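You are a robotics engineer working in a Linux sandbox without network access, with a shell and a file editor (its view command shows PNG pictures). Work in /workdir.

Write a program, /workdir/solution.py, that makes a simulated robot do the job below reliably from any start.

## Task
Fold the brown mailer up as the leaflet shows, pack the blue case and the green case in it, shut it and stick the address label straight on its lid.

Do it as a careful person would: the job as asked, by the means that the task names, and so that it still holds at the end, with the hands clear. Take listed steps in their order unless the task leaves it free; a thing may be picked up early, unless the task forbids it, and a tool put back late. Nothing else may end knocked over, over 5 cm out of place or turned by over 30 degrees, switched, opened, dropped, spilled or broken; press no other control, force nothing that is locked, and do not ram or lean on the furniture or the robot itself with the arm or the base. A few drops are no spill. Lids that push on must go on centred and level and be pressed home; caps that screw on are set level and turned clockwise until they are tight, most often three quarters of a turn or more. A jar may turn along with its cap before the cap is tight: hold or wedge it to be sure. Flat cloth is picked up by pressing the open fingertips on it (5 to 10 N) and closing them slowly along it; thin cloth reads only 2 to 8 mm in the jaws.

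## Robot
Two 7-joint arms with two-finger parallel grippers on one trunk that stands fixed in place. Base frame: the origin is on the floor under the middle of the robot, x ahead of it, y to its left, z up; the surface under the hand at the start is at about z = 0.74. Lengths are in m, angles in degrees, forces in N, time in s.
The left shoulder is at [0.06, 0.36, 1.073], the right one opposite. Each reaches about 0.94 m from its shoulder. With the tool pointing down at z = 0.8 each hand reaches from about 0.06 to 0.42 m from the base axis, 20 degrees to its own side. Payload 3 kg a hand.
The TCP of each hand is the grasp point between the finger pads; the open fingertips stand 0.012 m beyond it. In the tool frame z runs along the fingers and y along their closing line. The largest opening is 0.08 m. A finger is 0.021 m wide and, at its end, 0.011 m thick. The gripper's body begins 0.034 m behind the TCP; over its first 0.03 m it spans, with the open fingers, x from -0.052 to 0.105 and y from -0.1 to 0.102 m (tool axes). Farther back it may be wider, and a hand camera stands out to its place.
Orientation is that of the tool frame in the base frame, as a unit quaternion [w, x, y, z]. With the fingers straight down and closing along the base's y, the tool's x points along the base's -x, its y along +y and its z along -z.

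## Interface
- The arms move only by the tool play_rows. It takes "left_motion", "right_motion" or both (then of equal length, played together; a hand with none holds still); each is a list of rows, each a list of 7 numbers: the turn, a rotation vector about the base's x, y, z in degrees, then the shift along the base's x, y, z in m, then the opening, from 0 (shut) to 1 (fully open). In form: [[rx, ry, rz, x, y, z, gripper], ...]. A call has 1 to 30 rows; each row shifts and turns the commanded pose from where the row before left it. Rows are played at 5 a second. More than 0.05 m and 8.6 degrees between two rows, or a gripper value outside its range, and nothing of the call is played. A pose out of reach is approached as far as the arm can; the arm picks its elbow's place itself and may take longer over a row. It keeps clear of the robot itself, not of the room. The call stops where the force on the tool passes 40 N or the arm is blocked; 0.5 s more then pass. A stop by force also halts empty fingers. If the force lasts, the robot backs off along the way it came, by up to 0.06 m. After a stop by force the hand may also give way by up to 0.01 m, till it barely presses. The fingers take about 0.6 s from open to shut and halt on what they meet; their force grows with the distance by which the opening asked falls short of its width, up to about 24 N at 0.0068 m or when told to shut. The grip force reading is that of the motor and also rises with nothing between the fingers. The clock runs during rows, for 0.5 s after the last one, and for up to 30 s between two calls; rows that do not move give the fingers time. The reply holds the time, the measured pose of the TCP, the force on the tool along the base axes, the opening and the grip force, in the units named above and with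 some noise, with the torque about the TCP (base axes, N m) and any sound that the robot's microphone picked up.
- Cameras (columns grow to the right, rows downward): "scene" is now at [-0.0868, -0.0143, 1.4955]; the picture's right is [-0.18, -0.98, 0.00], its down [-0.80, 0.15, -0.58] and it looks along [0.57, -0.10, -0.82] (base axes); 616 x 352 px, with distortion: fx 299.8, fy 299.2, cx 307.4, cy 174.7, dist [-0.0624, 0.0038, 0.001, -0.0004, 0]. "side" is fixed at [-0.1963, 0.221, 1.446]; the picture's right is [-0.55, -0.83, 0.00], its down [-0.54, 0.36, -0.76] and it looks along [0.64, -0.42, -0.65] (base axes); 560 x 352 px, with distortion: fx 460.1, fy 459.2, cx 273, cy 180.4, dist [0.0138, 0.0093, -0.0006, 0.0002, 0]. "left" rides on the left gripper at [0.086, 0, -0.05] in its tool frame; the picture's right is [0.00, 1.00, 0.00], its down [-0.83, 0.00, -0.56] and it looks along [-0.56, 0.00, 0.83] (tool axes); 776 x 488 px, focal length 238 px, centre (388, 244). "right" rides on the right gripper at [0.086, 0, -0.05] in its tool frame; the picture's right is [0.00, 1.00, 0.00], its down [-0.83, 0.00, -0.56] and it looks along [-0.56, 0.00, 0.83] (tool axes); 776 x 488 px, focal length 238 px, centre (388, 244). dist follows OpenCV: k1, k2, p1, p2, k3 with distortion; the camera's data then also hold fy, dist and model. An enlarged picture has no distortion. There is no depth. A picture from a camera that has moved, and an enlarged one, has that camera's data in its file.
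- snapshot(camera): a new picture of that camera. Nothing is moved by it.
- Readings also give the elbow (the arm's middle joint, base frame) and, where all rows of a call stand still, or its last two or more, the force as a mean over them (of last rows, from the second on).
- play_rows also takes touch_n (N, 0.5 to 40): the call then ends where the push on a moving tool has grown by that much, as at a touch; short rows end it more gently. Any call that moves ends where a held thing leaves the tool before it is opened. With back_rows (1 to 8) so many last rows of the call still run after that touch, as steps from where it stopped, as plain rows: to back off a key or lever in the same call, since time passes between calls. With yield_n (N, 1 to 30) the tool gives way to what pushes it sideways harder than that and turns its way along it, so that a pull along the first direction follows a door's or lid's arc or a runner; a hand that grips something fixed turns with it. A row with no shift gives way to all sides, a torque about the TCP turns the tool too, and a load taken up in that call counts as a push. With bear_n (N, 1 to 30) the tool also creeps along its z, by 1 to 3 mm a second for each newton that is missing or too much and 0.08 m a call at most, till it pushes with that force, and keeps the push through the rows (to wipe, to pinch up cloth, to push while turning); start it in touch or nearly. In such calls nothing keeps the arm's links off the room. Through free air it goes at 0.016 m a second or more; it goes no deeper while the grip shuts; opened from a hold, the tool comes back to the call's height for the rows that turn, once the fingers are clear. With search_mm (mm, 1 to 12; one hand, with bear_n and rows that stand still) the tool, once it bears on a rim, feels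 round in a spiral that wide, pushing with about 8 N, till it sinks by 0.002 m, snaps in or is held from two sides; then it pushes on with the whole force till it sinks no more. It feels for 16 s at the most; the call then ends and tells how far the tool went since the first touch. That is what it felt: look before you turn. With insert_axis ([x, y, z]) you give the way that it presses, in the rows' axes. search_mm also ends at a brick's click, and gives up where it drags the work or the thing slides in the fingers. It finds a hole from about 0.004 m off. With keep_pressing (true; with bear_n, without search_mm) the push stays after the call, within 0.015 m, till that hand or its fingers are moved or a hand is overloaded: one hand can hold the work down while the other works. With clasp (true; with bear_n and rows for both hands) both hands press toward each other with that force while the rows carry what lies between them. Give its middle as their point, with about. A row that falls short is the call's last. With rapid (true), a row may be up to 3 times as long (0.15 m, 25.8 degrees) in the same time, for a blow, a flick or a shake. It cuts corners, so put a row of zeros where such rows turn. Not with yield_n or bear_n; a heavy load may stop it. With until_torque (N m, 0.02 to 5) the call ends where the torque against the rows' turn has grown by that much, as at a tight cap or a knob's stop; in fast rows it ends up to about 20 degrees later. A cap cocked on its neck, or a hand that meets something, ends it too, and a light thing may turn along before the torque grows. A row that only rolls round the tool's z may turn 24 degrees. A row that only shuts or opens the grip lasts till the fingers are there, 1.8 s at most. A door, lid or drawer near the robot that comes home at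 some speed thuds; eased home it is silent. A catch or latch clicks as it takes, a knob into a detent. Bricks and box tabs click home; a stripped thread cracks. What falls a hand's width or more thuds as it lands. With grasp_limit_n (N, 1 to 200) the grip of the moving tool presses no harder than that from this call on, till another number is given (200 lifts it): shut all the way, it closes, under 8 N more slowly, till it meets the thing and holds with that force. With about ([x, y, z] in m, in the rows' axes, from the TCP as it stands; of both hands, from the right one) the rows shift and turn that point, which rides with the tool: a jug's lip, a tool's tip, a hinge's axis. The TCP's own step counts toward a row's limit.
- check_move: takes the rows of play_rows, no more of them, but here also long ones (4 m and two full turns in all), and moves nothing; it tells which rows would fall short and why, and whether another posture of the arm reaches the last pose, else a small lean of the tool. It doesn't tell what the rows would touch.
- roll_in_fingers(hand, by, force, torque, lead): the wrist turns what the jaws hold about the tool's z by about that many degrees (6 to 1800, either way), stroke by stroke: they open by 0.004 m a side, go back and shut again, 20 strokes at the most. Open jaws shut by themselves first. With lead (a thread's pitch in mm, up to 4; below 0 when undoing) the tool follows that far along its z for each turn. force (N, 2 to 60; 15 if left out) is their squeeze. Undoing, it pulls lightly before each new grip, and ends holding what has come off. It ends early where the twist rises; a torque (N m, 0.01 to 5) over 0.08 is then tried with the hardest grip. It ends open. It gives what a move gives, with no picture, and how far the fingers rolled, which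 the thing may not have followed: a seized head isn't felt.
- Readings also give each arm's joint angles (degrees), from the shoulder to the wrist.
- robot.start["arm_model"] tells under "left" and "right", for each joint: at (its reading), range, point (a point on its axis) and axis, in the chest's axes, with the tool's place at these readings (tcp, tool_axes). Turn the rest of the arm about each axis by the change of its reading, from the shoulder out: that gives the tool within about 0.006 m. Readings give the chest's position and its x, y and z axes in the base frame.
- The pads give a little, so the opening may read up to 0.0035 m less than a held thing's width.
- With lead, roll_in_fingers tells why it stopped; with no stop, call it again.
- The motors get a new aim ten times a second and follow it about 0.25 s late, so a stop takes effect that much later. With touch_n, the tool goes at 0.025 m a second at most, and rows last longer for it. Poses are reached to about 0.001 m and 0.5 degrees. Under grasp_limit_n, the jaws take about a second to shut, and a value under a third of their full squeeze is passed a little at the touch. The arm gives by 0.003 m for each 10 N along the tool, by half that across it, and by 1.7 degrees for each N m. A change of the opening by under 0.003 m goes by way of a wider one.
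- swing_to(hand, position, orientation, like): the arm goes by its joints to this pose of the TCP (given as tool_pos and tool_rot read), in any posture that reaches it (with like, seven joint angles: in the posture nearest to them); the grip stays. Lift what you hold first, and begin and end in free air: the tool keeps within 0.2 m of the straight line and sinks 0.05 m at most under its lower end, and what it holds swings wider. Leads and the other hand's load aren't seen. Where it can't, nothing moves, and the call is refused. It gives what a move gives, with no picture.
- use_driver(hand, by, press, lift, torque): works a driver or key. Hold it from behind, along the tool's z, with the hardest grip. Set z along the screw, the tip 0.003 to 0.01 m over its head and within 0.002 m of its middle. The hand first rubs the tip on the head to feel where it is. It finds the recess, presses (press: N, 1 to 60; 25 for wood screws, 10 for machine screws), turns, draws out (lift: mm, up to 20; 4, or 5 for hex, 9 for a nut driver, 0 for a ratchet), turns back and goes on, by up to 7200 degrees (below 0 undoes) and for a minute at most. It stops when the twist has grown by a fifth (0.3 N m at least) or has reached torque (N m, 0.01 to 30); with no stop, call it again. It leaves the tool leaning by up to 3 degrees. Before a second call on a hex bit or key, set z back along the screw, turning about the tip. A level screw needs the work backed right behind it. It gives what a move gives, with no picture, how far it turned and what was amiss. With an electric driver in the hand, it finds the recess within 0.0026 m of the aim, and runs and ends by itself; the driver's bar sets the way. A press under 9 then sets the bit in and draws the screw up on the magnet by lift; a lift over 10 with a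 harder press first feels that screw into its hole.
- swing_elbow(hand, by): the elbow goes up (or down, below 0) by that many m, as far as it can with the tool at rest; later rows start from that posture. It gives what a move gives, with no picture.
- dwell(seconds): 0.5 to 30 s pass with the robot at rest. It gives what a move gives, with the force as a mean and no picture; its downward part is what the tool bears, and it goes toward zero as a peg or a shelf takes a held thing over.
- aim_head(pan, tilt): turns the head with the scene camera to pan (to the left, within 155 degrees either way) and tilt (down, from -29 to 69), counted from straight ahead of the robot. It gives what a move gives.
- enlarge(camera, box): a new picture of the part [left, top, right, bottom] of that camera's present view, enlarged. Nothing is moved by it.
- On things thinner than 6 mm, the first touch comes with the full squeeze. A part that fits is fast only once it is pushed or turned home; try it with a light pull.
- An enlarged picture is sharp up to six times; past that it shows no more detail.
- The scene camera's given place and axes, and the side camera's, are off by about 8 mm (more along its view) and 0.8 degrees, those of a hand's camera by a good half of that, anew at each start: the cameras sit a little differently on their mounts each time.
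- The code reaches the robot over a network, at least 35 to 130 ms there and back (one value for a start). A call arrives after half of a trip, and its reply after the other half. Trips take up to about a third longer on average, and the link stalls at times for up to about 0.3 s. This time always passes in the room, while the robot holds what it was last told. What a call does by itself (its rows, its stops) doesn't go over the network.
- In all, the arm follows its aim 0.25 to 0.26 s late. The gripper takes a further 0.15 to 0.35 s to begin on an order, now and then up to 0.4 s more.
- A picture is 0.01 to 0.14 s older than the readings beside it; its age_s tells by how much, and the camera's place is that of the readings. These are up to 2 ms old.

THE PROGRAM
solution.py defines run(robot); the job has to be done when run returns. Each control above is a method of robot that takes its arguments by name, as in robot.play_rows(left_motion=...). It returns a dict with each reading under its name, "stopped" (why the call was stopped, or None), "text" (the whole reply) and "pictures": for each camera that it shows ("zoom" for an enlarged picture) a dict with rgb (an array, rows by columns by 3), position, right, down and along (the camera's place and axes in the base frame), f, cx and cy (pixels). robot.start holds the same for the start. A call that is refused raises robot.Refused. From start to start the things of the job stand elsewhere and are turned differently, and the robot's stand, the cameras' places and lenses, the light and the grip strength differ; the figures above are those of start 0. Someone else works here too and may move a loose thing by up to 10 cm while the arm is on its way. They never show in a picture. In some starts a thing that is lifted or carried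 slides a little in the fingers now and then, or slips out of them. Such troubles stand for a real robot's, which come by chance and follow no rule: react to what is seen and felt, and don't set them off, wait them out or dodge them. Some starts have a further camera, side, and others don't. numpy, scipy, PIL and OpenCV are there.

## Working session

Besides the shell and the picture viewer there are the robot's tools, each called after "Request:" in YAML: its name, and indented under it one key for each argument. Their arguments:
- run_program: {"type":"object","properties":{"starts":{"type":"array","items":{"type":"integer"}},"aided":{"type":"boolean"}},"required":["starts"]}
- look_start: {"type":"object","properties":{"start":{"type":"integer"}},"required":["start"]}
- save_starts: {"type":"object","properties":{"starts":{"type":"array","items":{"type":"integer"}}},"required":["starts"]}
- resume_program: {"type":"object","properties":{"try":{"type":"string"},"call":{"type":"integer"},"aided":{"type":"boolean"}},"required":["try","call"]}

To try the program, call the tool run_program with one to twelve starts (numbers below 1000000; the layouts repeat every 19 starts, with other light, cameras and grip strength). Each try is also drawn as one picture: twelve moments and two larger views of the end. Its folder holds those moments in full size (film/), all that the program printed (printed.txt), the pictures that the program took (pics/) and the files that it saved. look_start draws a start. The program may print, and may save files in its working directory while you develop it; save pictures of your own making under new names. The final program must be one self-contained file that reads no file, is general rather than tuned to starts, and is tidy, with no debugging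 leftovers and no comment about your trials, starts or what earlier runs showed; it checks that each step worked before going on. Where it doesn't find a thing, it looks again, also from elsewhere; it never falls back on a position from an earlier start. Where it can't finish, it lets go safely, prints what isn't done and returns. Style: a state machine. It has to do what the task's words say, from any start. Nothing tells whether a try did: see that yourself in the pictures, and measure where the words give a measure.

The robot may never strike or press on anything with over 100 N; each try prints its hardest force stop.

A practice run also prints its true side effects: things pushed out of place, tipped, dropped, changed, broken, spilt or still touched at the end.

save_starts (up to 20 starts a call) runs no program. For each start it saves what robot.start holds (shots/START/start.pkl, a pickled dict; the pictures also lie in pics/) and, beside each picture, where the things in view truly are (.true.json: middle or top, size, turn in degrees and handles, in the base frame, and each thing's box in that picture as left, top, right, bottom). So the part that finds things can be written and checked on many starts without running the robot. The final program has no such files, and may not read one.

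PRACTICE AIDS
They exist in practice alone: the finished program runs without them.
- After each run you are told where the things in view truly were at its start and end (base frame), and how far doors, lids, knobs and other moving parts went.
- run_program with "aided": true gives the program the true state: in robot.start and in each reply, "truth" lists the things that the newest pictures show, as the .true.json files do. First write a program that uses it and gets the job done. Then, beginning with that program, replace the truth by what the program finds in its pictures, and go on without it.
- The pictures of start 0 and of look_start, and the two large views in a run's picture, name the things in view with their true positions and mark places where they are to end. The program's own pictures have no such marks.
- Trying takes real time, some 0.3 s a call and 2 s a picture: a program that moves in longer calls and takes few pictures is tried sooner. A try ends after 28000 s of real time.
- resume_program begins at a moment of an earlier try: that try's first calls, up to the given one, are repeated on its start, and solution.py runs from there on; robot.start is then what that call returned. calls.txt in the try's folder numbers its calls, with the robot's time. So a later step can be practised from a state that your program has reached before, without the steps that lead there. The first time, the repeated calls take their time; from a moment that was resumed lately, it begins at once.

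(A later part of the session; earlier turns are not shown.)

```bash
cd /workdir/dev; cat kin.py shape.py
```

```text
class Arm:
    """Kinematics of one arm, used to choose postures with the elbow up, off the joints' limits and off the wall."""

    EASY = np.radians([0, 0, 15, 110, 0, 70, -45])
    WEIGHTS = vec(0.15, 0.1, 0.3, 0, 0.2, 0.1, 0.1)
    MARGINS = np.radians([25, 25, 25, 15, 25, 25, 25])
    WALL_MARGIN = 0.06

    def __init__(self, hand, model, reply):
        self.wall = -np.inf
        chest, axes = np.array(reply["chest position"]), np.array(reply["chest axes"]).T
        self.at = np.radians(model["at"])
        self.low, self.high = np.radians(model["range"]).T
        self.points = chest + np.array(model["point"]) @ axes.T
        self.axes = np.array([unit(axes @ axis) for axis in model["axis"]])
        self.tcp = chest + axes @ model["tcp"]
        self.tool = Rotation.from_matrix(axes @ np.array(model["tool_axes"]).T).as_matrix()
        self.cover(1 if hand == "right" else -1)

    def cover(self, side):
        """Covers the arm with balls; each is moved by the joints before its link."""
        points, axes = self.points, self.axes
        wrist = points[5] - axes[5] * ((points[5] - points[4]) @ axes[5])
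        forearm = axes[4] * np.sign(axes[4] @ (wrist - points[3]))
        bulge = axes[5] * side

        def tool(*at):
            return self.tcp + self.tool @ at

        rods = [(2, points[1], points[2], 0.06), (3, points[3] - 0.06 * axes[3], points[3] + 0.06 * axes[3], 0.06),
                (4, wrist - 0.33 * forearm, wrist - 0.2 * forearm, 0.06), (5, wrist - 0.2 * forearm + 0.07 * bulge, wrist + 0.085 * bulge, 0.045),
                (5, wrist + 0.06 * bulge, wrist, 0.052), (6, wrist, tool(0, 0, -0.21), 0.052), (7, tool(0, 0, -0.25), tool(0, 0, -0.13), 0.045),
                (7, tool(0, -0.078, -0.07), tool(0, 0.078, -0.07), 0.035), (7, tool(-0.038, 0, -0.065), tool(0.095, 0, -0.067), 0.02)]
        self.links = np.repeat([link for link, *_ in rods], 7)
        self.centres = np.vstack([np.linspace(a, b, 7) for _, a, b, _ in rods])
        self.radii = np.repeat([radius for *_, radius in rods], 7)

    def chain(self, q):
        """The tool's pose, the balls' centres, and the joints' points and axes at these angles."""
        turns, shifts = [np.eye(3)], [np.zeros(3)]
        for point, step in zip(self.points, Rotation.from_rotvec(self.axes * (q - self.at)[:, None]).as_matrix()):
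            shifts.append(shifts[-1] + turns[-1] @ (point - step @ point))
            turns.append(turns[-1] @ step)
        turns, shifts = np.array(turns), np.array(shifts)
        return (Pose(turns[7] @ self.tcp + shifts[7], turns[7] @ self.tool, 0),
                np.einsum("nij,nj->ni", turns[self.links], self.centres) + shifts[self.links],
                np.einsum("nij,nj->ni", turns[:7], self.points) + shifts[:7], np.einsum("nij,nj->ni", turns[:7], self.axes))

    def balls(self, q):
        return self.chain(q)[1]

    def discomfort(self, q, balls):
        """How far a posture is from the easy one, and how near to the joints' limits and to the wall."""
        return (self.WEIGHTS * (q - self.EASY), 3 * np.maximum(0, self.MARGINS - np.minimum(q - self.low, self.high - q)),
                15 * np.maximum(0, self.wall + self.WALL_MARGIN + self.radii - balls[:, 1]) * (self.links < 7))

    def strain(self, q):
        return np.sum(np.concatenate(self.discomfort(q, self.balls(q))) ** 2)

    def solve(self, pose, seed):
        """A comfortable posture near `seed` that reaches the pose, or None."""
        moved = np.arange(7) < self.links[:, None]

        def residuals(q):
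            tool, balls, _, _ = self.chain(q)
            return np.concatenate([(tool.p - pose.p) * 300, np.radians(turn_between(pose.R, tool.R)) * 60, [q[2] - seed[2]], *self.discomfort(q, balls)])

        def slopes(q):
            tool, balls, points, axes = self.chain(q)
            _, crowded, walled = self.discomfort(q, balls)
            sideways = np.cross(axes, balls[:, None] - points)[..., 1] * moved * (walled > 0)[:, None]
            return np.vstack([np.cross(axes, tool.p - points).T * 300, axes.T * 60, np.eye(7)[2], np.diag(self.WEIGHTS),
                              3 * np.diag((crowded > 0) * np.sign(2 * q - self.low - self.high)), -15 * sideways])

        fit = least_squares(residuals, np.clip(seed, self.low + 0.07, self.high - 0.07), slopes,
                            bounds=(self.low + 0.06, self.high - 0.06), max_nfev=40, ftol=1e-3)
        return fit.x if np.linalg.norm(fit.fun[:6]) < 0.5 else None

    def follow(self, q, path):
        """The postures on the way from pose to pose with the least motion, or None if the arm can't follow."""
        way = [q]
        for pose in path:
            for _ in range(60):
                tool, _, points, axes = self.chain(way[-1])
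                error = np.r_[pose.p - tool.p, np.radians(turn_between(tool.R, pose.R)) / 4]
                size = np.linalg.norm(error)
                if size < 2 * MM:
                    break
                slopes = np.vstack([np.cross(axes, tool.p - points).T, axes.T / 4])
                way.append(np.clip(way[-1] + np.linalg.pinv(slopes) @ error * min(1, 0.025 / size), self.low + 0.05, self.high - 0.05))
            else:
                return None
        return way

    def postures(self, path):
        """The postures in which to begin a path, each after the worst strain on the way, the best first."""
        found = []
        for key in {1, len(path) // 2, len(path) - 1} if len(path) > 1 else {0}:
            for elbow, twist, roll in ((0, 0, -140), (-10, 0, -45), (30, 0, -45), (0, 0, 60), (10, 110, -45), (10, -70, -140)):
                q = self.solve(path[key], np.radians([20, 20, elbow, 110, twist, 55, roll]))
                before = q is not None and self.follow(q, path[:key][::-1])
                after = before and self.follow(q, path[key + 1:])
                if after:
                    found.append((max(self.strain(passed) for passed in before + after), before[-1]))
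        return sorted(found, key=lambda posture: posture[0])

    def effort(self, path):
        return min((strain for strain, _ in self.postures(path)), default=np.inf)

    def wall_gap(self, q):
        return ((self.balls(q)[:, 1] - self.radii).min() - self.wall) / MM

    def gap(self, q, other, other_q):
        """The least distance to the other arm, in mm."""
        return (np.linalg.norm(self.balls(q)[:, None] - other.balls(other_q), axis=2) - self.radii[:, None] - other.radii).min() / MM


# ---------------------------------------------------------------- the mailer (mm; x along the base, y toward the lid)

CARD = 3.0
HINGE_Z = CARD / 2
WALL_Y = 45.6        # front and back creases
WALL = 58.0          # height of the walls
RIM_Z = WALL + CARD
EAR_X = 80.0
SIDE_X = 83.2        # creases of the outer side walls
FLAP_X = 204.5       # ends of the side flaps
LID = 87.6
WING_X = 72.0
TUCK_Y = WALL_Y + WALL + LID
TUCK = 50.8
MIDDLE = (0, 30, 0)  # the flat blank needs least room when it turns about this point

LABEL_X = 19.0       # the label's place on the lid
LABEL_THIRD = 22.0   # the label bends at its thirds
FEEDER_Z = 75.0


@dataclass
class Flap:
    """A flap of the flat blank: a point of its crease, where it points and its length."""
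    name: str
    crease: np.ndarray
    outward: np.ndarray
    length: float

    def at(self, out, up):
        return self.crease + self.outward * out + UP * up


FRONT_WALL = Flap("front wall", vec(60, -WALL_Y, 0), FRONT, WALL)
TUCK_FLAP = Flap("tuck flap", vec(8, TUCK_Y, 0), BACK, TUCK)
TUCK_EDGE = Flap("tuck flap", vec(32, TUCK_Y, 0), BACK, TUCK)
SIDE_FLAP = Flap("side flap", vec(FLAP_X - 60, 0, 0), OUTWARD, 63)
CASES = ("blue", "green")
```

```bash
cd /workdir/dev; sed -n 1,290p fold.py
```

```text
# ---------------------------------------------------------------- the moves of one hand

CRUISE = 240.0  # height of the fingertips on the way
BITE = 22.0     # how far the fingers reach past a flap's edge
ROOF = 126.0    # bend of the tuck while the lid comes down
SWEEP = ((33, 12), (33, 2), (32, -8), (30, -16), (26, -22), (20, -24), (13, -23), (5, -20), (-4, -18), (-15, -15))
DRAGGED = 0.8   # the share of the fingers' way that a dragged blank follows
TIPPED = 28.0   # bend of the lid when the fingers take it


class Worker:
    """The moves are written for the right hand at the mailer's right end, and mirrored for the left hand."""

    def __init__(self, hands, eyes, hand):
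        self.hands, self.eyes, self.hand = hands, eyes, hand
        self.side = 1 if hand == "right" else -1
        self.holding = None

    @property
    def site(self):
        return self.eyes.site.facing(self.side)

    @property
    def aim(self):
        return self.hands.aim[self.hand]

    @property
    def width(self):
        return self.hands.width(self.hand)

    def grip(self, *place):
        return self.site.grip(*place)

    def move(self, *path, **options):
        self.hands.move(self.hand, *path, **options)

    def bear(self, newtons, rest=3, toward=DOWN, **options):
        self.move(self.aim, rest=rest, bear_n=newtons, insert_axis=toward.tolist(), **options)

    def look(self):
        self.eyes.check_mailer()

    def peek(self, tag):
        pass

    @staticmethod
    def overhead(pose):
        return pose.raised(max(0.0, CRUISE + TIP - (pose.p[2] - TABLE) / MM))

    def rise(self, width):
        top = self.overhead(self.aim)
        self.move(top, top.opened(width))

    def fly_over(self, pose, *later):
        """Goes to the cruising height over a pose, in a posture that suits the later poses too."""
        self.rise(pose.width)
        self.hands.swing(self.hand, self.overhead(pose), pose, *later, self.overhead((pose, *later)[-1]))

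    def travel(self, pose, *later):
        self.fly_over(pose, *later)
        self.move(pose)

    def approach(self, pose, *later):
        """Goes straight to a pose if the hand is already turned for it, else by way of the cruising height."""
        if np.linalg.norm(turn_between(self.aim.R, pose.R)) < 8 and np.linalg.norm(self.aim.p - pose.p) < 0.2:
            self.move(pose)
        else:
            self.travel(pose, *later)

    def rest(self):
        """Waits beside the work, with the camera looking at it."""
        self.let_go()
        pose = Site(vec(0.43, -0.34 * self.side, TABLE), -90, self.side).grip((0, 0, 270), DOWN, vec(1, -1, 0), FULL_OPENING)
        if np.linalg.norm(self.aim.p - pose.p) > 0.01 or np.linalg.norm(turn_between(self.aim.R, pose.R)) > 3:
            self.fly_over(pose)

    def draw_off(self):
        """Loosens the fingers and takes them out of whatever they were doing."""
        self.hands.take_over(self.hand)
        self.holding = None
        loose = self.aim.opened(min(FULL_OPENING, self.width + 8))
        for pose in (loose, loose.backed(50), loose.backed(50).raised(30)):
            self.hands.play({self.hand: [pose]}, step=12, rest=1, grasp_limit_n=200)

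    def land(self, pose):
        """Comes down to just over a pose and feels for the surface."""
        self.move(pose.raised(3), step=4, rest=2)
        self.bear(4, rest=5)

    # ---- holding

    HOLDS = {"base": ((70, 50, CARD + 4.4), leaning(OUTWARD, 30), OUTWARD, 76),
             "flap": ((138, 0, CARD + 4.4), leaning(OUTWARD, 30), OUTWARD, 68),
             "wall": ((68, -6, RIM_Z + 7), leaning(OUTWARD, 70) * cos(9) + BACK * sin(9), leaning(OUTWARD, 160), 46),
             "wall's front": ((68, -23, RIM_Z + 7), leaning(OUTWARD, 70) * cos(9) + BACK * sin(9), leaning(OUTWARD, 160), 20),
             "corner": ((69, -34, RIM_Z + 8), leaning(OUTWARD, 74), UP, 0)}

    def hold(self, part):
        """Pins the mailer down with the fingertips, unless they already do."""
        if self.holding == part and self.hands.force(self.hand)[2] > 12:
            return
        place, again = self.HOLDS[part], self.holding == part
        self.let_go()
        if not again:
            self.fly_over(self.grip(*place))
            self.look()
            self.move(self.overhead(self.grip(*place).backed(40)))
        self.move(self.grip(*place).raised(16).backed(40))
        self.look()
        self.move(self.grip(*place).raised(16))
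        self.holding = part
        self.land(self.grip(*place))
        self.bear(12, rest=2)
        self.bear(24, rest=4, keep_pressing=True)

    def let_go(self):
        part, self.holding = self.holding, None
        if part:
            self.move(self.aim.raised(20), self.aim.raised(20).backed(40))

    def draw(self, goal):
        """Presses both fingertips on the flat side flap and draws the mailer to that site."""
        def tips(site, z=CARD):
            return site.facing(self.side).grip((168, 0, z), DOWN, OUTWARD, 54)

        self.travel(tips(self.site, 90), tips(self.site), tips(goal))
        self.look()
        self.move(tips(self.site, 20), step=25)
        self.land(tips(self.site))
        self.bear(9)
        start, end = tips(self.site), tips(goal)
        self.hands.play({self.hand: [Pose(self.aim.p + (end.p - start.p) / DRAGGED, end.R, end.width)]}, step=3, swing=1, bear_n=9)
        self.move(self.aim.raised(90))
        self.look()

    # ---- front and back walls

    def raise_flap(self, flap, newtons, pad):
        """Stands a flat flap up by its edge, so that it stays half raised; with one `pad`, or else with the shut fingers' side."""
        length, along_y = flap.length, flap.outward[1] != 0

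        def beside():
            if pad:
                return self.grip(flap.at(length + 7, 1), leaning(flap.outward, 4), OUTWARD if along_y else FRONT, 60, flap.outward, 30)
            return self.grip(flap.at(length + 15, 0), leaning(flap.outward, -1), -flap.outward, 0)

        self.travel(beside().raised(40), beside(), beside().raised(length).shifted(self.site.vector(-flap.outward) * length * MM))
        self.look()
        self.move(beside().raised(17))
        self.land(beside())
        inward, support = self.site.vector(-flap.outward), self.hands.force(self.hand)[2]
        self.move(self.aim.raised(GIVE * support + 0.5) if support > 2 else beside().raised(-2), rest=1)
        for _ in range(4):
            before = self.hands.measured(self.hand).p
            self.bear(3.5, rest=6, toward=inward)
            if (self.hands.measured(self.hand).p - before) @ inward < 1.2 * MM:
                break
        if support > 2:
            self.bear(4)
        self.bear(newtons, rest=4, toward=inward)
        start = self.aim

        def arc(angle, beyond=0.0):
            radius = length + beyond
            return start.raised(radius * sin(angle)).shifted(inward * (length - radius * cos(angle)) * MM)

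        self.move(*[arc(angle) for angle in (0.5, 1.2, 2.2, 3.5, 5, 7, 9, 11, 13, 16, 19, 22, 25, 28)], bear_n=newtons, insert_axis=inward.tolist())
        crept = (self.aim.p - arc(28).p) @ inward / MM
        if crept > 12:
            raise Trouble(f"the {flap.name} slipped off the finger")
        start = start.shifted(inward * crept * MM)
        self.move(*[arc(*stage) for stage in ((36, -0.5), (44, -1.5), (52, -2.5), (62, -3.5), (72, -4), (84, -4))], step=6)
        self.move(arc(70, 2), arc(55, 10), arc(55, 10).raised(15), step=20)

    def pinch_tuck(self, *later):
        """Stands the half-raised tuck up with one pad and pinches it."""
        def pad(out, up, width=60):
            return self.grip(TUCK_FLAP.at(out, up + 1.5), leaning(OUTWARD, 10), OUTWARD, width, BACK, width / 2)

        self.travel(pad(TUCK + 6, 70), pad(TUCK + 6, 4), *later)
        self.look()
        self.move(pad(TUCK + 6, 20))
        self.move(pad(TUCK + 6, 4), pad(TUCK - 2, 4), step=5)
        self.move(*[pad(TUCK * cos(a) - 1, TUCK * sin(a) - low) for a, low in ((26, 14), (34, 14), (42, 14), (50, 15), (60, 18))], step=5)
        self.move(*[pad(out, TUCK - BITE, width) for out, width in ((17, 52), (13, 44), (9, 36), (6, 28), (4, 20), (3, 12), (1, 2))], step=6)
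        self.pinch("tuck flap")

    def pinch(self, name):
        self.move(self.aim.opened(0), rest=1)
        if not 0.5 < self.width < 5:
            raise Trouble(f"the {name} is not between the fingers")

    def draw_back_wall(self):
        """Draws lid and back wall over the base by the tuck, so that the wall stays standing."""
        def drawn(angle, radius=WALL + LID + 1):
            lean, reach = np.interp(angle, [70, 155], [0, 10]), TUCK - BITE - HINGE_Z
            return self.grip((TUCK_FLAP.crease[0], WALL_Y + radius * cos(angle) - reach * sin(lean), HINGE_Z + radius * sin(angle) + reach * cos(lean)),
                             turn(OUTWARD, lean) @ leaning(OUTWARD, 10), OUTWARD, 0)

        self.pinch_tuck(drawn(80), drawn(150), drawn(84))
        self.move(*[drawn(a) for a in range(10, 151, 10)], step=20, rest=1)
        self.move(*[drawn(a, WALL + LID) for a in (135, 120, 100, 84)], step=30)
        self.move(self.aim.opened(40), rest=1)
        self.move(self.aim.raised(45))

    def outside(self, end, out, up, x=32):
        """The fingers' sides that far outside the crease of the back wall (`end` is 1) or of the front wall (-1)."""
        lean = np.interp(out, [-12, 2], [8, 22]) if end > 0 else 8
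        return self.grip((x, end * (WALL_Y + 9 + out), up), leaning(BACK * end, lean), BACK * end, 10)

    def on_wall(self, end, angle, radius=42, x=32):
        return self.outside(end, radius * cos(angle) + HINGE_Z * sin(angle), HINGE_Z + radius * sin(angle) - HINGE_Z * cos(angle), x)

    def crease_wall(self, end):
        """Pushes the front or back wall far over the base, so that it springs back nearly upright."""
        away = self.outside(end, *((90, 45) if end > 0 else (62, 50)))
        self.travel(away, self.on_wall(end, 149, 52), away)
        self.look()
        way = ((40, 38),) if end > 0 else ((62, 22), (58, 10), (50, 13), (44, 21), (36, 28), (26, 35))
        self.move(*[self.outside(end, *at) for at in way + ((14, 42),)], step=10)
        self.move(*[self.on_wall(end, *at) for at in ((90, 47), (105, 50), (120, 52), (135, 53), (143, 53), (149, 53))], step=8, rest=2)
        self.bear(15)
        self.bear(30, rest=8)
        self.move(*[self.on_wall(end, a, 52) for a in (140, 120, 100, 80)], self.outside(end, 30, 50), away, step=20)

    def nudge_back_wall(self):
        """Pushes the back wall a little past upright; it then stays as upright as its crease allows."""
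        away = self.outside(1, 90, 45)
        self.travel(away, self.on_wall(1, 100, 47), away)
        self.look()
        self.move(self.outside(1, 40, 38), self.outside(1, 14, 42), self.on_wall(1, 90, 47), self.on_wall(1, 102, 49), step=10, rest=1)
        self.move(self.on_wall(1, 80, 50), self.outside(1, 30, 50), away, step=20)

    def square_front_wall(self):
        """Pushes the front wall upright with the shut fingers."""
        def pad(out):
            return self.grip((10, -WALL_Y - HINGE_Z - out, 42), leaning(FRONT, 15), OUTWARD, 0, BACK, FINGER)

        self.travel(pad(32).raised(30), pad(0))
        self.look()
        self.move(pad(32), pad(42 * cos(self.eyes.angles["front wall"]) + 2), step=10)
        self.move(pad(-3), step=2, rest=2)
        self.move(pad(32), pad(32).raised(30), step=15)

    # ---- ears and side walls

    def at_ear(self, end, x, y, width, inner=False):
        """The jaws, or the `inner` finger, that far outside an ear's crease. `end` is 1 at the back, -1 at the front."""
        return self.grip((EAR_X + x, end * (WALL_Y + 6 + y), 36), leaning(OUTWARD, 67), UP, width, FRONT * end, inner * (width + FINGER) / 2)

    def fold_ear(self, end):
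        """Sweeps an ear round with one finger, then squeezes it against its wall."""
        jaws, finger = partial(self.at_ear, end), partial(self.at_ear, end, width=46, inner=True)
        self.approach(jaws(33, -WALL_Y, 46).backed(45), finger(33, 32), jaws(-15, 0, 46))
        self.move(finger(33, 32).backed(45))
        self.look()
        self.move(finger(33, 32))
        self.move(*[finger(*at) for at in SWEEP], step=7)
        self.move(*[jaws(-15, y, width) for y, width in ((6, 32), (1, 22), (-2, 14), (-3, 9))], rest=4)
        self.move(*[jaws(*at) for at in ((-15, -6, 26), (-13, -10, 42), (-6, -12, 52), (10, -12, 52))], step=6)
        self.move(self.aim.backed(65))

    def roll_side(self):
        """Rolls a half-raised side flap over the ears with one finger and presses its tab home. Tells whether it clicked."""
        def finger(x, z, width, lean):
            """While it is high, the hand also leans forward to pass the lid's wing."""
            bow = turn(OUTWARD, np.interp(z, [23, 60], [0, 7]))
            return self.grip((x, -10, z), bow @ leaning(OUTWARD, lean), bow @ FRONT, width, INWARD, width / 2 + FINGER)

        def behind(outer, bend, width, lean):
            """The inner finger behind the inner wall, 16 mm from its edge."""
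            inner = outer + bend
            edge = vec(SIDE_X, HINGE_Z) + HINGE_Z * vec(sin(inner), -cos(inner))
            edge += sum(length * vec(cos(a), sin(a)) for length, a in ((WALL, outer), (6.7, outer + bend / 2), (59.5, inner)))
            return finger(*edge - 16 * vec(cos(inner), sin(inner)), width, lean)

        upright = behind(65, 78, 74, 26)
        if self.eyes.angles[f"{self.hand} outer wall"] > 30:
            self.travel(upright.raised(40), upright, finger(32, 23, 44, 0))
            self.look()
            self.move(behind(65, 78, 74, 26), step=15)
        else:
            self.travel(finger(208, 80, 0, 8), finger(208, 13, 0, 8), upright, finger(32, 23, 44, 0))
            self.look()
            self.move(finger(208, 25, 0, 8), step=25)
            self.move(*[finger(x, z, 0, lean) for x, z, lean in ((208, 13, 8), (199, 13, 11), (193, 19, 14), (186, 27, 16), (177, 34, 17), (166, 40, 17))], step=8)
            self.move(*[behind(*stage) for stage in ((6, 66, 0, 22), (18, 66, 0, 22), (30, 66, 0, 22), (40, 68, 20, 25), (52, 72, 50, 25), (65, 78, 74, 26))], step=12)
        self.move(*[behind(*stage) for stage in ((75, 82, 76, 27), (82, 86, 74, 28), (85, 89, 64, 28), (87, 92, 55, 27), (88, 95, 50, 25))], step=7)
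```

```bash
cd /workdir/dev; sed -n 290,535p fold.py
```

```text
        self.move(*[behind(*stage) for stage in ((75, 82, 76, 27), (82, 86, 74, 28), (85, 89, 64, 28), (87, 92, 55, 27), (88, 95, 50, 25))], step=7)
        self.peek("over")
        self.move(*[finger(*stage) for stage in ((33, 50, 46, 19), (33, 40, 44, 12), (32, 30, 44, 5), (32, 23, 44, 0))], step=5)
        return self.latch_side()

    def latch_side(self):
        """Squeezes the two side walls together while the palm presses on them."""
        def jaws(x, z, width):
            return self.grip((x, -10, z), DOWN, FRONT, width)

        before = len(self.hands.heard)
        self.move(*[jaws(x, 23, width) for x, width in ((68, 38), (72, 31), (75, 24), (78, 17), (79, 13))])
        for squeeze, palm in ((3, 16), (6, 27), (3, 27)):
            self.move(jaws(80, 23, 0), rest=1)
            self.peek("shut")
            self.move(self.aim, rest=4, grasp_limit_n=squeeze)
            self.move(jaws(80, 18, 0), step=2)
            self.bear(10, rest=6)
            self.bear(palm, rest=5)
            self.move(self.aim.opened(15), rest=2, grasp_limit_n=200)
            self.move(jaws(80, 23, 15))
            if "click" in self.hands.heard[before:]:
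                break
        self.move(jaws(76, 23, 36), rest=1)
        self.move(jaws(66, 30, 60), jaws(62, 55, 70), jaws(62, 80, 70), step=10)
        return "click" in self.hands.heard[before:]

    # ---- cases

    def take_case(self, find, offset, *later):
        """Grips a case that far from its middle and lifts it. `find` looks for it and gives its site."""
        def jaws(case, z, width=72):
            return case.grip((offset, 0, z), DOWN, OUTWARD, width)

        self.fly_over(jaws(find(), 0), *later)
        self.move(self.overhead(jaws(find(), 0)))
        self.move(jaws(find(), 110))
        case = find()
        self.move(jaws(case, 110), jaws(case, 30))
        self.move(jaws(case, 6), step=10)
        self.move(jaws(case, 6, 0), rest=2)
        self.move(self.aim.raised(40), step=10, patience=0)
        self.check_case()

    def check_case(self):
        if not 46 < self.width < 56:
            raise Trouble("the case is not between the fingers")

    def carry(self, *path, step=25):
        self.move(*path, step=step, patience=0)
        self.check_case()

    def park_case(self, place, offset):
        def jaws(z, width=0):
            return place.grip((offset, 0, z), DOWN, OUTWARD, width)

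        self.carry(self.aim.raised(20), jaws(66), jaws(18))
        self.move(jaws(7), step=4, patience=0)
        self.move(jaws(7, 72), rest=1)
        self.move(jaws(110, 72))

    def pack_case(self, dip, y):
        """Dips the held case into the box, free end first; the hand's body nudges the lid back."""
        def jaws(y, z, width=0, dip=dip):
            return self.grip((28, y, z), turn(OUTWARD, 10) @ leaning(OUTWARD, dip), OUTWARD, width)

        self.carry(self.aim.raised(90), jaws(-60, 130, dip=0).shifted(self.site.vector(OUTWARD) * 0.17), jaws(-60, 130, dip=0))
        self.look()
        self.carry(jaws(-55, 84, dip=0))
        self.carry(jaws(y, 80, dip=0), jaws(y, 70), step=8)
        self.move(jaws(y, 54), step=4, patience=0)
        self.move(jaws(y, 54, 57), rest=2)
        self.move(jaws(y, 76, 57), jaws(-55, 84, 57), jaws(-55, 130, 57), step=15)

    # ---- lid

    def fold_wing(self):
        """Sweeps a wing of the lid round with one finger, then squeezes it flat on the lid."""
        along = leaning(OUTWARD, 67)

        def finger(x, y):
            return self.grip((WING_X + x, y, 104), along, UP, 56, FRONT, (56 + FINGER) / 2)

        def jaws(x, y, width):
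            return self.grip((WING_X + x, y, 104), along, UP, width)

        def start():
            back, lid = self.eyes.slopes()
            return finger(35, WALL_Y + WALL * cos(back) + 50 * cos(lid) + 24)

        self.approach(start().backed(45))
        self.look()
        self.move(start())
        self.move(*[finger(*at) for at in ((35, 50), (35, 30), (34, 12), (30, 0))], step=9)
        self.move(*[finger(*at) for at in ((20, -4), (8, -2), (-8, 4), (-19, 14), (-26, 22))], step=7)
        self.move(*[jaws(-26, y, width) for y, width in ((50, 42), (47, 28), (45, 14), (45, 0))], rest=3)
        self.move(*[jaws(*at) for at in ((-26, 42, 26), (-22, 38, 48), (-10, 32, 70), (10, 32, 76))], step=6)
        self.move(self.aim.backed(65))

    def crease_tuck(self):
        """Pinches the tuck of the open lid and bends it forward about its crease."""
        def jaws(slope, lean, width=0):
            reach = TUCK - BITE
            return self.grip((36, WALL_Y + (WALL + LID) * cos(slope) - reach * sin(lean), HINGE_Z + (WALL + LID) * sin(slope) + reach * cos(lean)),
                             leaning(FRONT, lean), OUTWARD, width)

        def slope():
            back, lid = self.eyes.slopes()
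            return (WALL * back + LID * lid) / (WALL + LID)

        self.travel(jaws(slope(), 0, 80).raised(50), jaws(56, 66), jaws(78, 38))
        self.look()
        self.move(jaws(slope(), 0, 80).raised(50), jaws(slope(), 0, 80), step=20)
        self.pinch("tuck flap")
        taut = dict(bear_n=3, insert_axis=self.site.vector((0, cos(62), sin(62))).tolist())
        self.move(*[jaws(*stage) for stage in zip(np.linspace(slope(), 56, 10), np.linspace(0, 66, 10))], swing=4, **taut)
        self.move(jaws(64, 48), jaws(74, 40), jaws(78, 38))
        self.move(jaws(78, 38, 36), rest=1)
        self.move(self.aim.backed(45))

    def roof(self, back, lid, tuck, lean=None, rear=False):
        """The pose with one fingertip on the lid and one on the tuck; `back` and `lid` are the slopes of back wall and lid.

        With `lean`, only one of them touches.
        """
        def along(angle):
            return vec(0, cos(angle), sin(angle))

        ridge = vec(36, WALL_Y, HINGE_Z) + WALL * along(back) + LID * along(lid)
        behind = ridge - 28 * along(lid) + HINGE_Z * along(lid - 90)
        before = ridge + 33 * along(lid + tuck) + HINGE_Z * along(lid + tuck - 90)
        if lean is not None:
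            return self.grip(behind if rear else before, leaning(FRONT, lean), OUTWARD, 52, BACK if rear else FRONT, 26)
        return self.grip((behind + before) / 2, np.cross(behind - before, OUTWARD), OUTWARD, np.linalg.norm(behind - before))

    def tip_lid(self):
        """Pushes the lid forward by its tuck and bends the tuck in, till both lie between the fingertips."""
        self.travel(self.roof(85, 90, 45, -25).raised(70), self.roof(85, 115, 110), self.roof(85, 155, ROOF), self.roof(85, 178, 90, -12, True))
        self.look()
        (back, lid), tuck = self.eyes.slopes(), self.eyes.angles["tuck flap"]
        start, tipped = self.roof(back, lid - 8, tuck, -25), back + TIPPED
        self.move(start.raised(45), start.raised(8))
        self.move(*[self.roof(back, *stage) for stage in ((lid - 2, tuck, -25), (tipped - 8, tuck + 8, -25), (tipped - 2, tuck + 18, -22))], step=7)
        self.move(*[self.roof(back, tipped, *stage) for stage in ((76, -16), (87, -8), (97, 0), (107, 4))], step=5, swing=4)
        self.move(self.roof(back, tipped, 110), self.roof(back, tipped + 3, ROOF), rest=2)
        return back

    def tuck_in(self, back):
        """Takes the lid down till the tuck is behind the front wall, then presses it home."""
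        self.move(*[self.roof(back, lid, ROOF) for lid in np.linspace(back + TIPPED + 3, 144, 8)], step=5, swing=3)
        self.move(*[self.roof(back, lid, ROOF) for lid in (150, 155)], step=4, swing=3)
        self.peek("down")
        self.move(*[self.roof(back, lid, 90, lean, True) for lid, lean in ((158, 30), (162, 18))], step=4, swing=3)
        self.peek("freed")
        self.move(*[self.roof(back, lid, 90, lean, True) for lid, lean in ((168, 3), (173, -6), (178, -12))], step=4, swing=3)
        self.peek("home")
        self.bear(8, rest=8)
        self.peek("pressed")
        self.move(self.aim.raised(15), step=4)
        self.move(self.aim.raised(60))

    # ---- label

    @staticmethod
    def pad_at(site, y, z, beyond, pitch, skew, width):
        """The pose in which the point `beyond` mm past the near fingertip lies at (0, y, z); `skew` swings the hand to the left."""
        across, down = vec(0, sin(pitch), cos(pitch)), vec(0, cos(pitch), -sin(pitch))
        return site.grip(vec(0, y, z) - beyond * down, turn(across, -skew) @ down, INWARD, width, -across, width / 2)

    def take_label(self, find):
        """Bends the label's free end up with one pad, pinches it and peels it off. Returns the hand's skew."""
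        arm = self.hands.arms[self.hand]

        def lifted(label, skew, angle=0, width=60):
            return self.pad_at(label, -LABEL_THIRD * (0.5 + cos(angle)), FEEDER_Z + LABEL_THIRD * sin(angle), -15, 60, skew, width)

        def beside(label, skew):
            return lifted(label, skew).shifted(lifted(label, skew, 0, 44).p - lifted(label, skew).p)

        def way(skew):
            return [beside(label, skew).backed(30).raised(45), beside(label, skew), lifted(label, skew).raised(90)]

        label = find()
        skew = min((0, 10, 20, 30, 40), key=lambda skew: arm.effort(way(skew)) + arm.effort(self.label_way(skew)) + skew / 100)
        self.rise(60)
        self.hands.swing(self.hand, *way(skew))
        self.move(beside(find(), skew).backed(30).raised(10))
        label = find()
        self.move(beside(label, skew).backed(25), beside(label, skew), step=8, rest=1)
        for angle, width in ((0, 44), (20, 30), (40, 16), (60, 0)):
            self.move(lifted(label, skew, angle, width), rest=1, patience=0)
        self.move(*[self.aim.shifted(label.vector(by) * MM) for by in ((0, 4, 22), (0, 10, 60))], step=5, patience=0)
        return skew

    def over_lid(self, skew, height, pitch=60, width=0):
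        """The pose in which the held label's bend is that high over its place on the lid."""
        return self.pad_at(Site(self.site.point((LABEL_X, 0, 0)), self.site.yaw), -LABEL_THIRD / 2, RIM_Z + height, 7, pitch, skew, width)

    def label_way(self, skew):
        return [self.over_lid(skew, *stage) for stage in ((110, 60), (25, 60), (14, 110), (180, 110))]

    def lay_label(self, skew):
        """Lays the label's far end on the lid, pins it with one finger and draws the other off the glue."""
        bend_at = partial(self.over_lid, skew)
        self.move(self.aim.shifted(vec(0, 0.04, 0.03)), patience=0)
        self.hands.swing(self.hand, *self.label_way(skew))
        self.look()
        self.move(bend_at(110), bend_at(60), step=15, patience=0)
        self.look()
        self.move(bend_at(48), bend_at(25), bend_at(16, 72), bend_at(14, 90), bend_at(14, 110), step=5, swing=5, patience=0)
        self.move(bend_at(14, 110, 22), rest=2)
        self.bear(3, rest=8)
        self.bear(9, rest=4)
        away = -self.site.vector((0, sin(110), cos(110))) * MM
        for width in (30, 38, 48, 60):
            self.move(self.aim.shifted(away * (width - self.aim.width) / 2).opened(width), rest=2, bear_n=9, insert_axis=DOWN.tolist())
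        self.move(self.aim.raised(40), step=5)

    def press_label(self, label):
        """Presses the label down all over with the shut fingertips."""
        for y in (0, -LABEL_THIRD, LABEL_THIRD):
            for x in (-12, 12):
                pose = label.grip((x, y, RIM_Z), DOWN, OUTWARD, 0)
                self.approach(pose.raised(25))
                self.land(pose)
                self.bear(10)
                self.move(pose.raised(25))
        self.move(self.aim.raised(60))


def drag(hands, eyes, places, shift, by):
    """Presses shut fingertips on the blank at these places from its middle, and shifts and turns them about it."""
    middle = eyes.site.point(MIDDLE)
    poses = {worker.hand: Site(middle + place, 0).grip((0, 0, CARD), DOWN, vec(0, -worker.side, 0), 0) for worker, place in places.items()}
    for worker in places:
        worker.approach(poses[worker.hand].raised(90))
    eyes.check_mailer()
    if np.linalg.norm(eyes.site.point(MIDDLE) - middle) > 20 * MM:
        return
    hands.move_both({hand: [pose.raised(16)] for hand, pose in poses.items()}, step=25)
    hands.move_both({hand: [pose.raised(3)] for hand, pose in poses.items()}, step=4, rest=2)
    hands.move_both({hand: [hands.aim[hand]] for hand in poses}, rest=5, bear_n=4)
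    hands.play({worker.hand: [worker.aim.shifted(shift * part + turn(UP, by * part) @ place - place) for part in np.linspace(0, 1, 9)]
                for worker, place in places.items()}, step=3, bear_n=8)
    hands.move_both({hand: [hands.aim[hand].raised(90)] for hand in poses})
    eyes.check_mailer()
```

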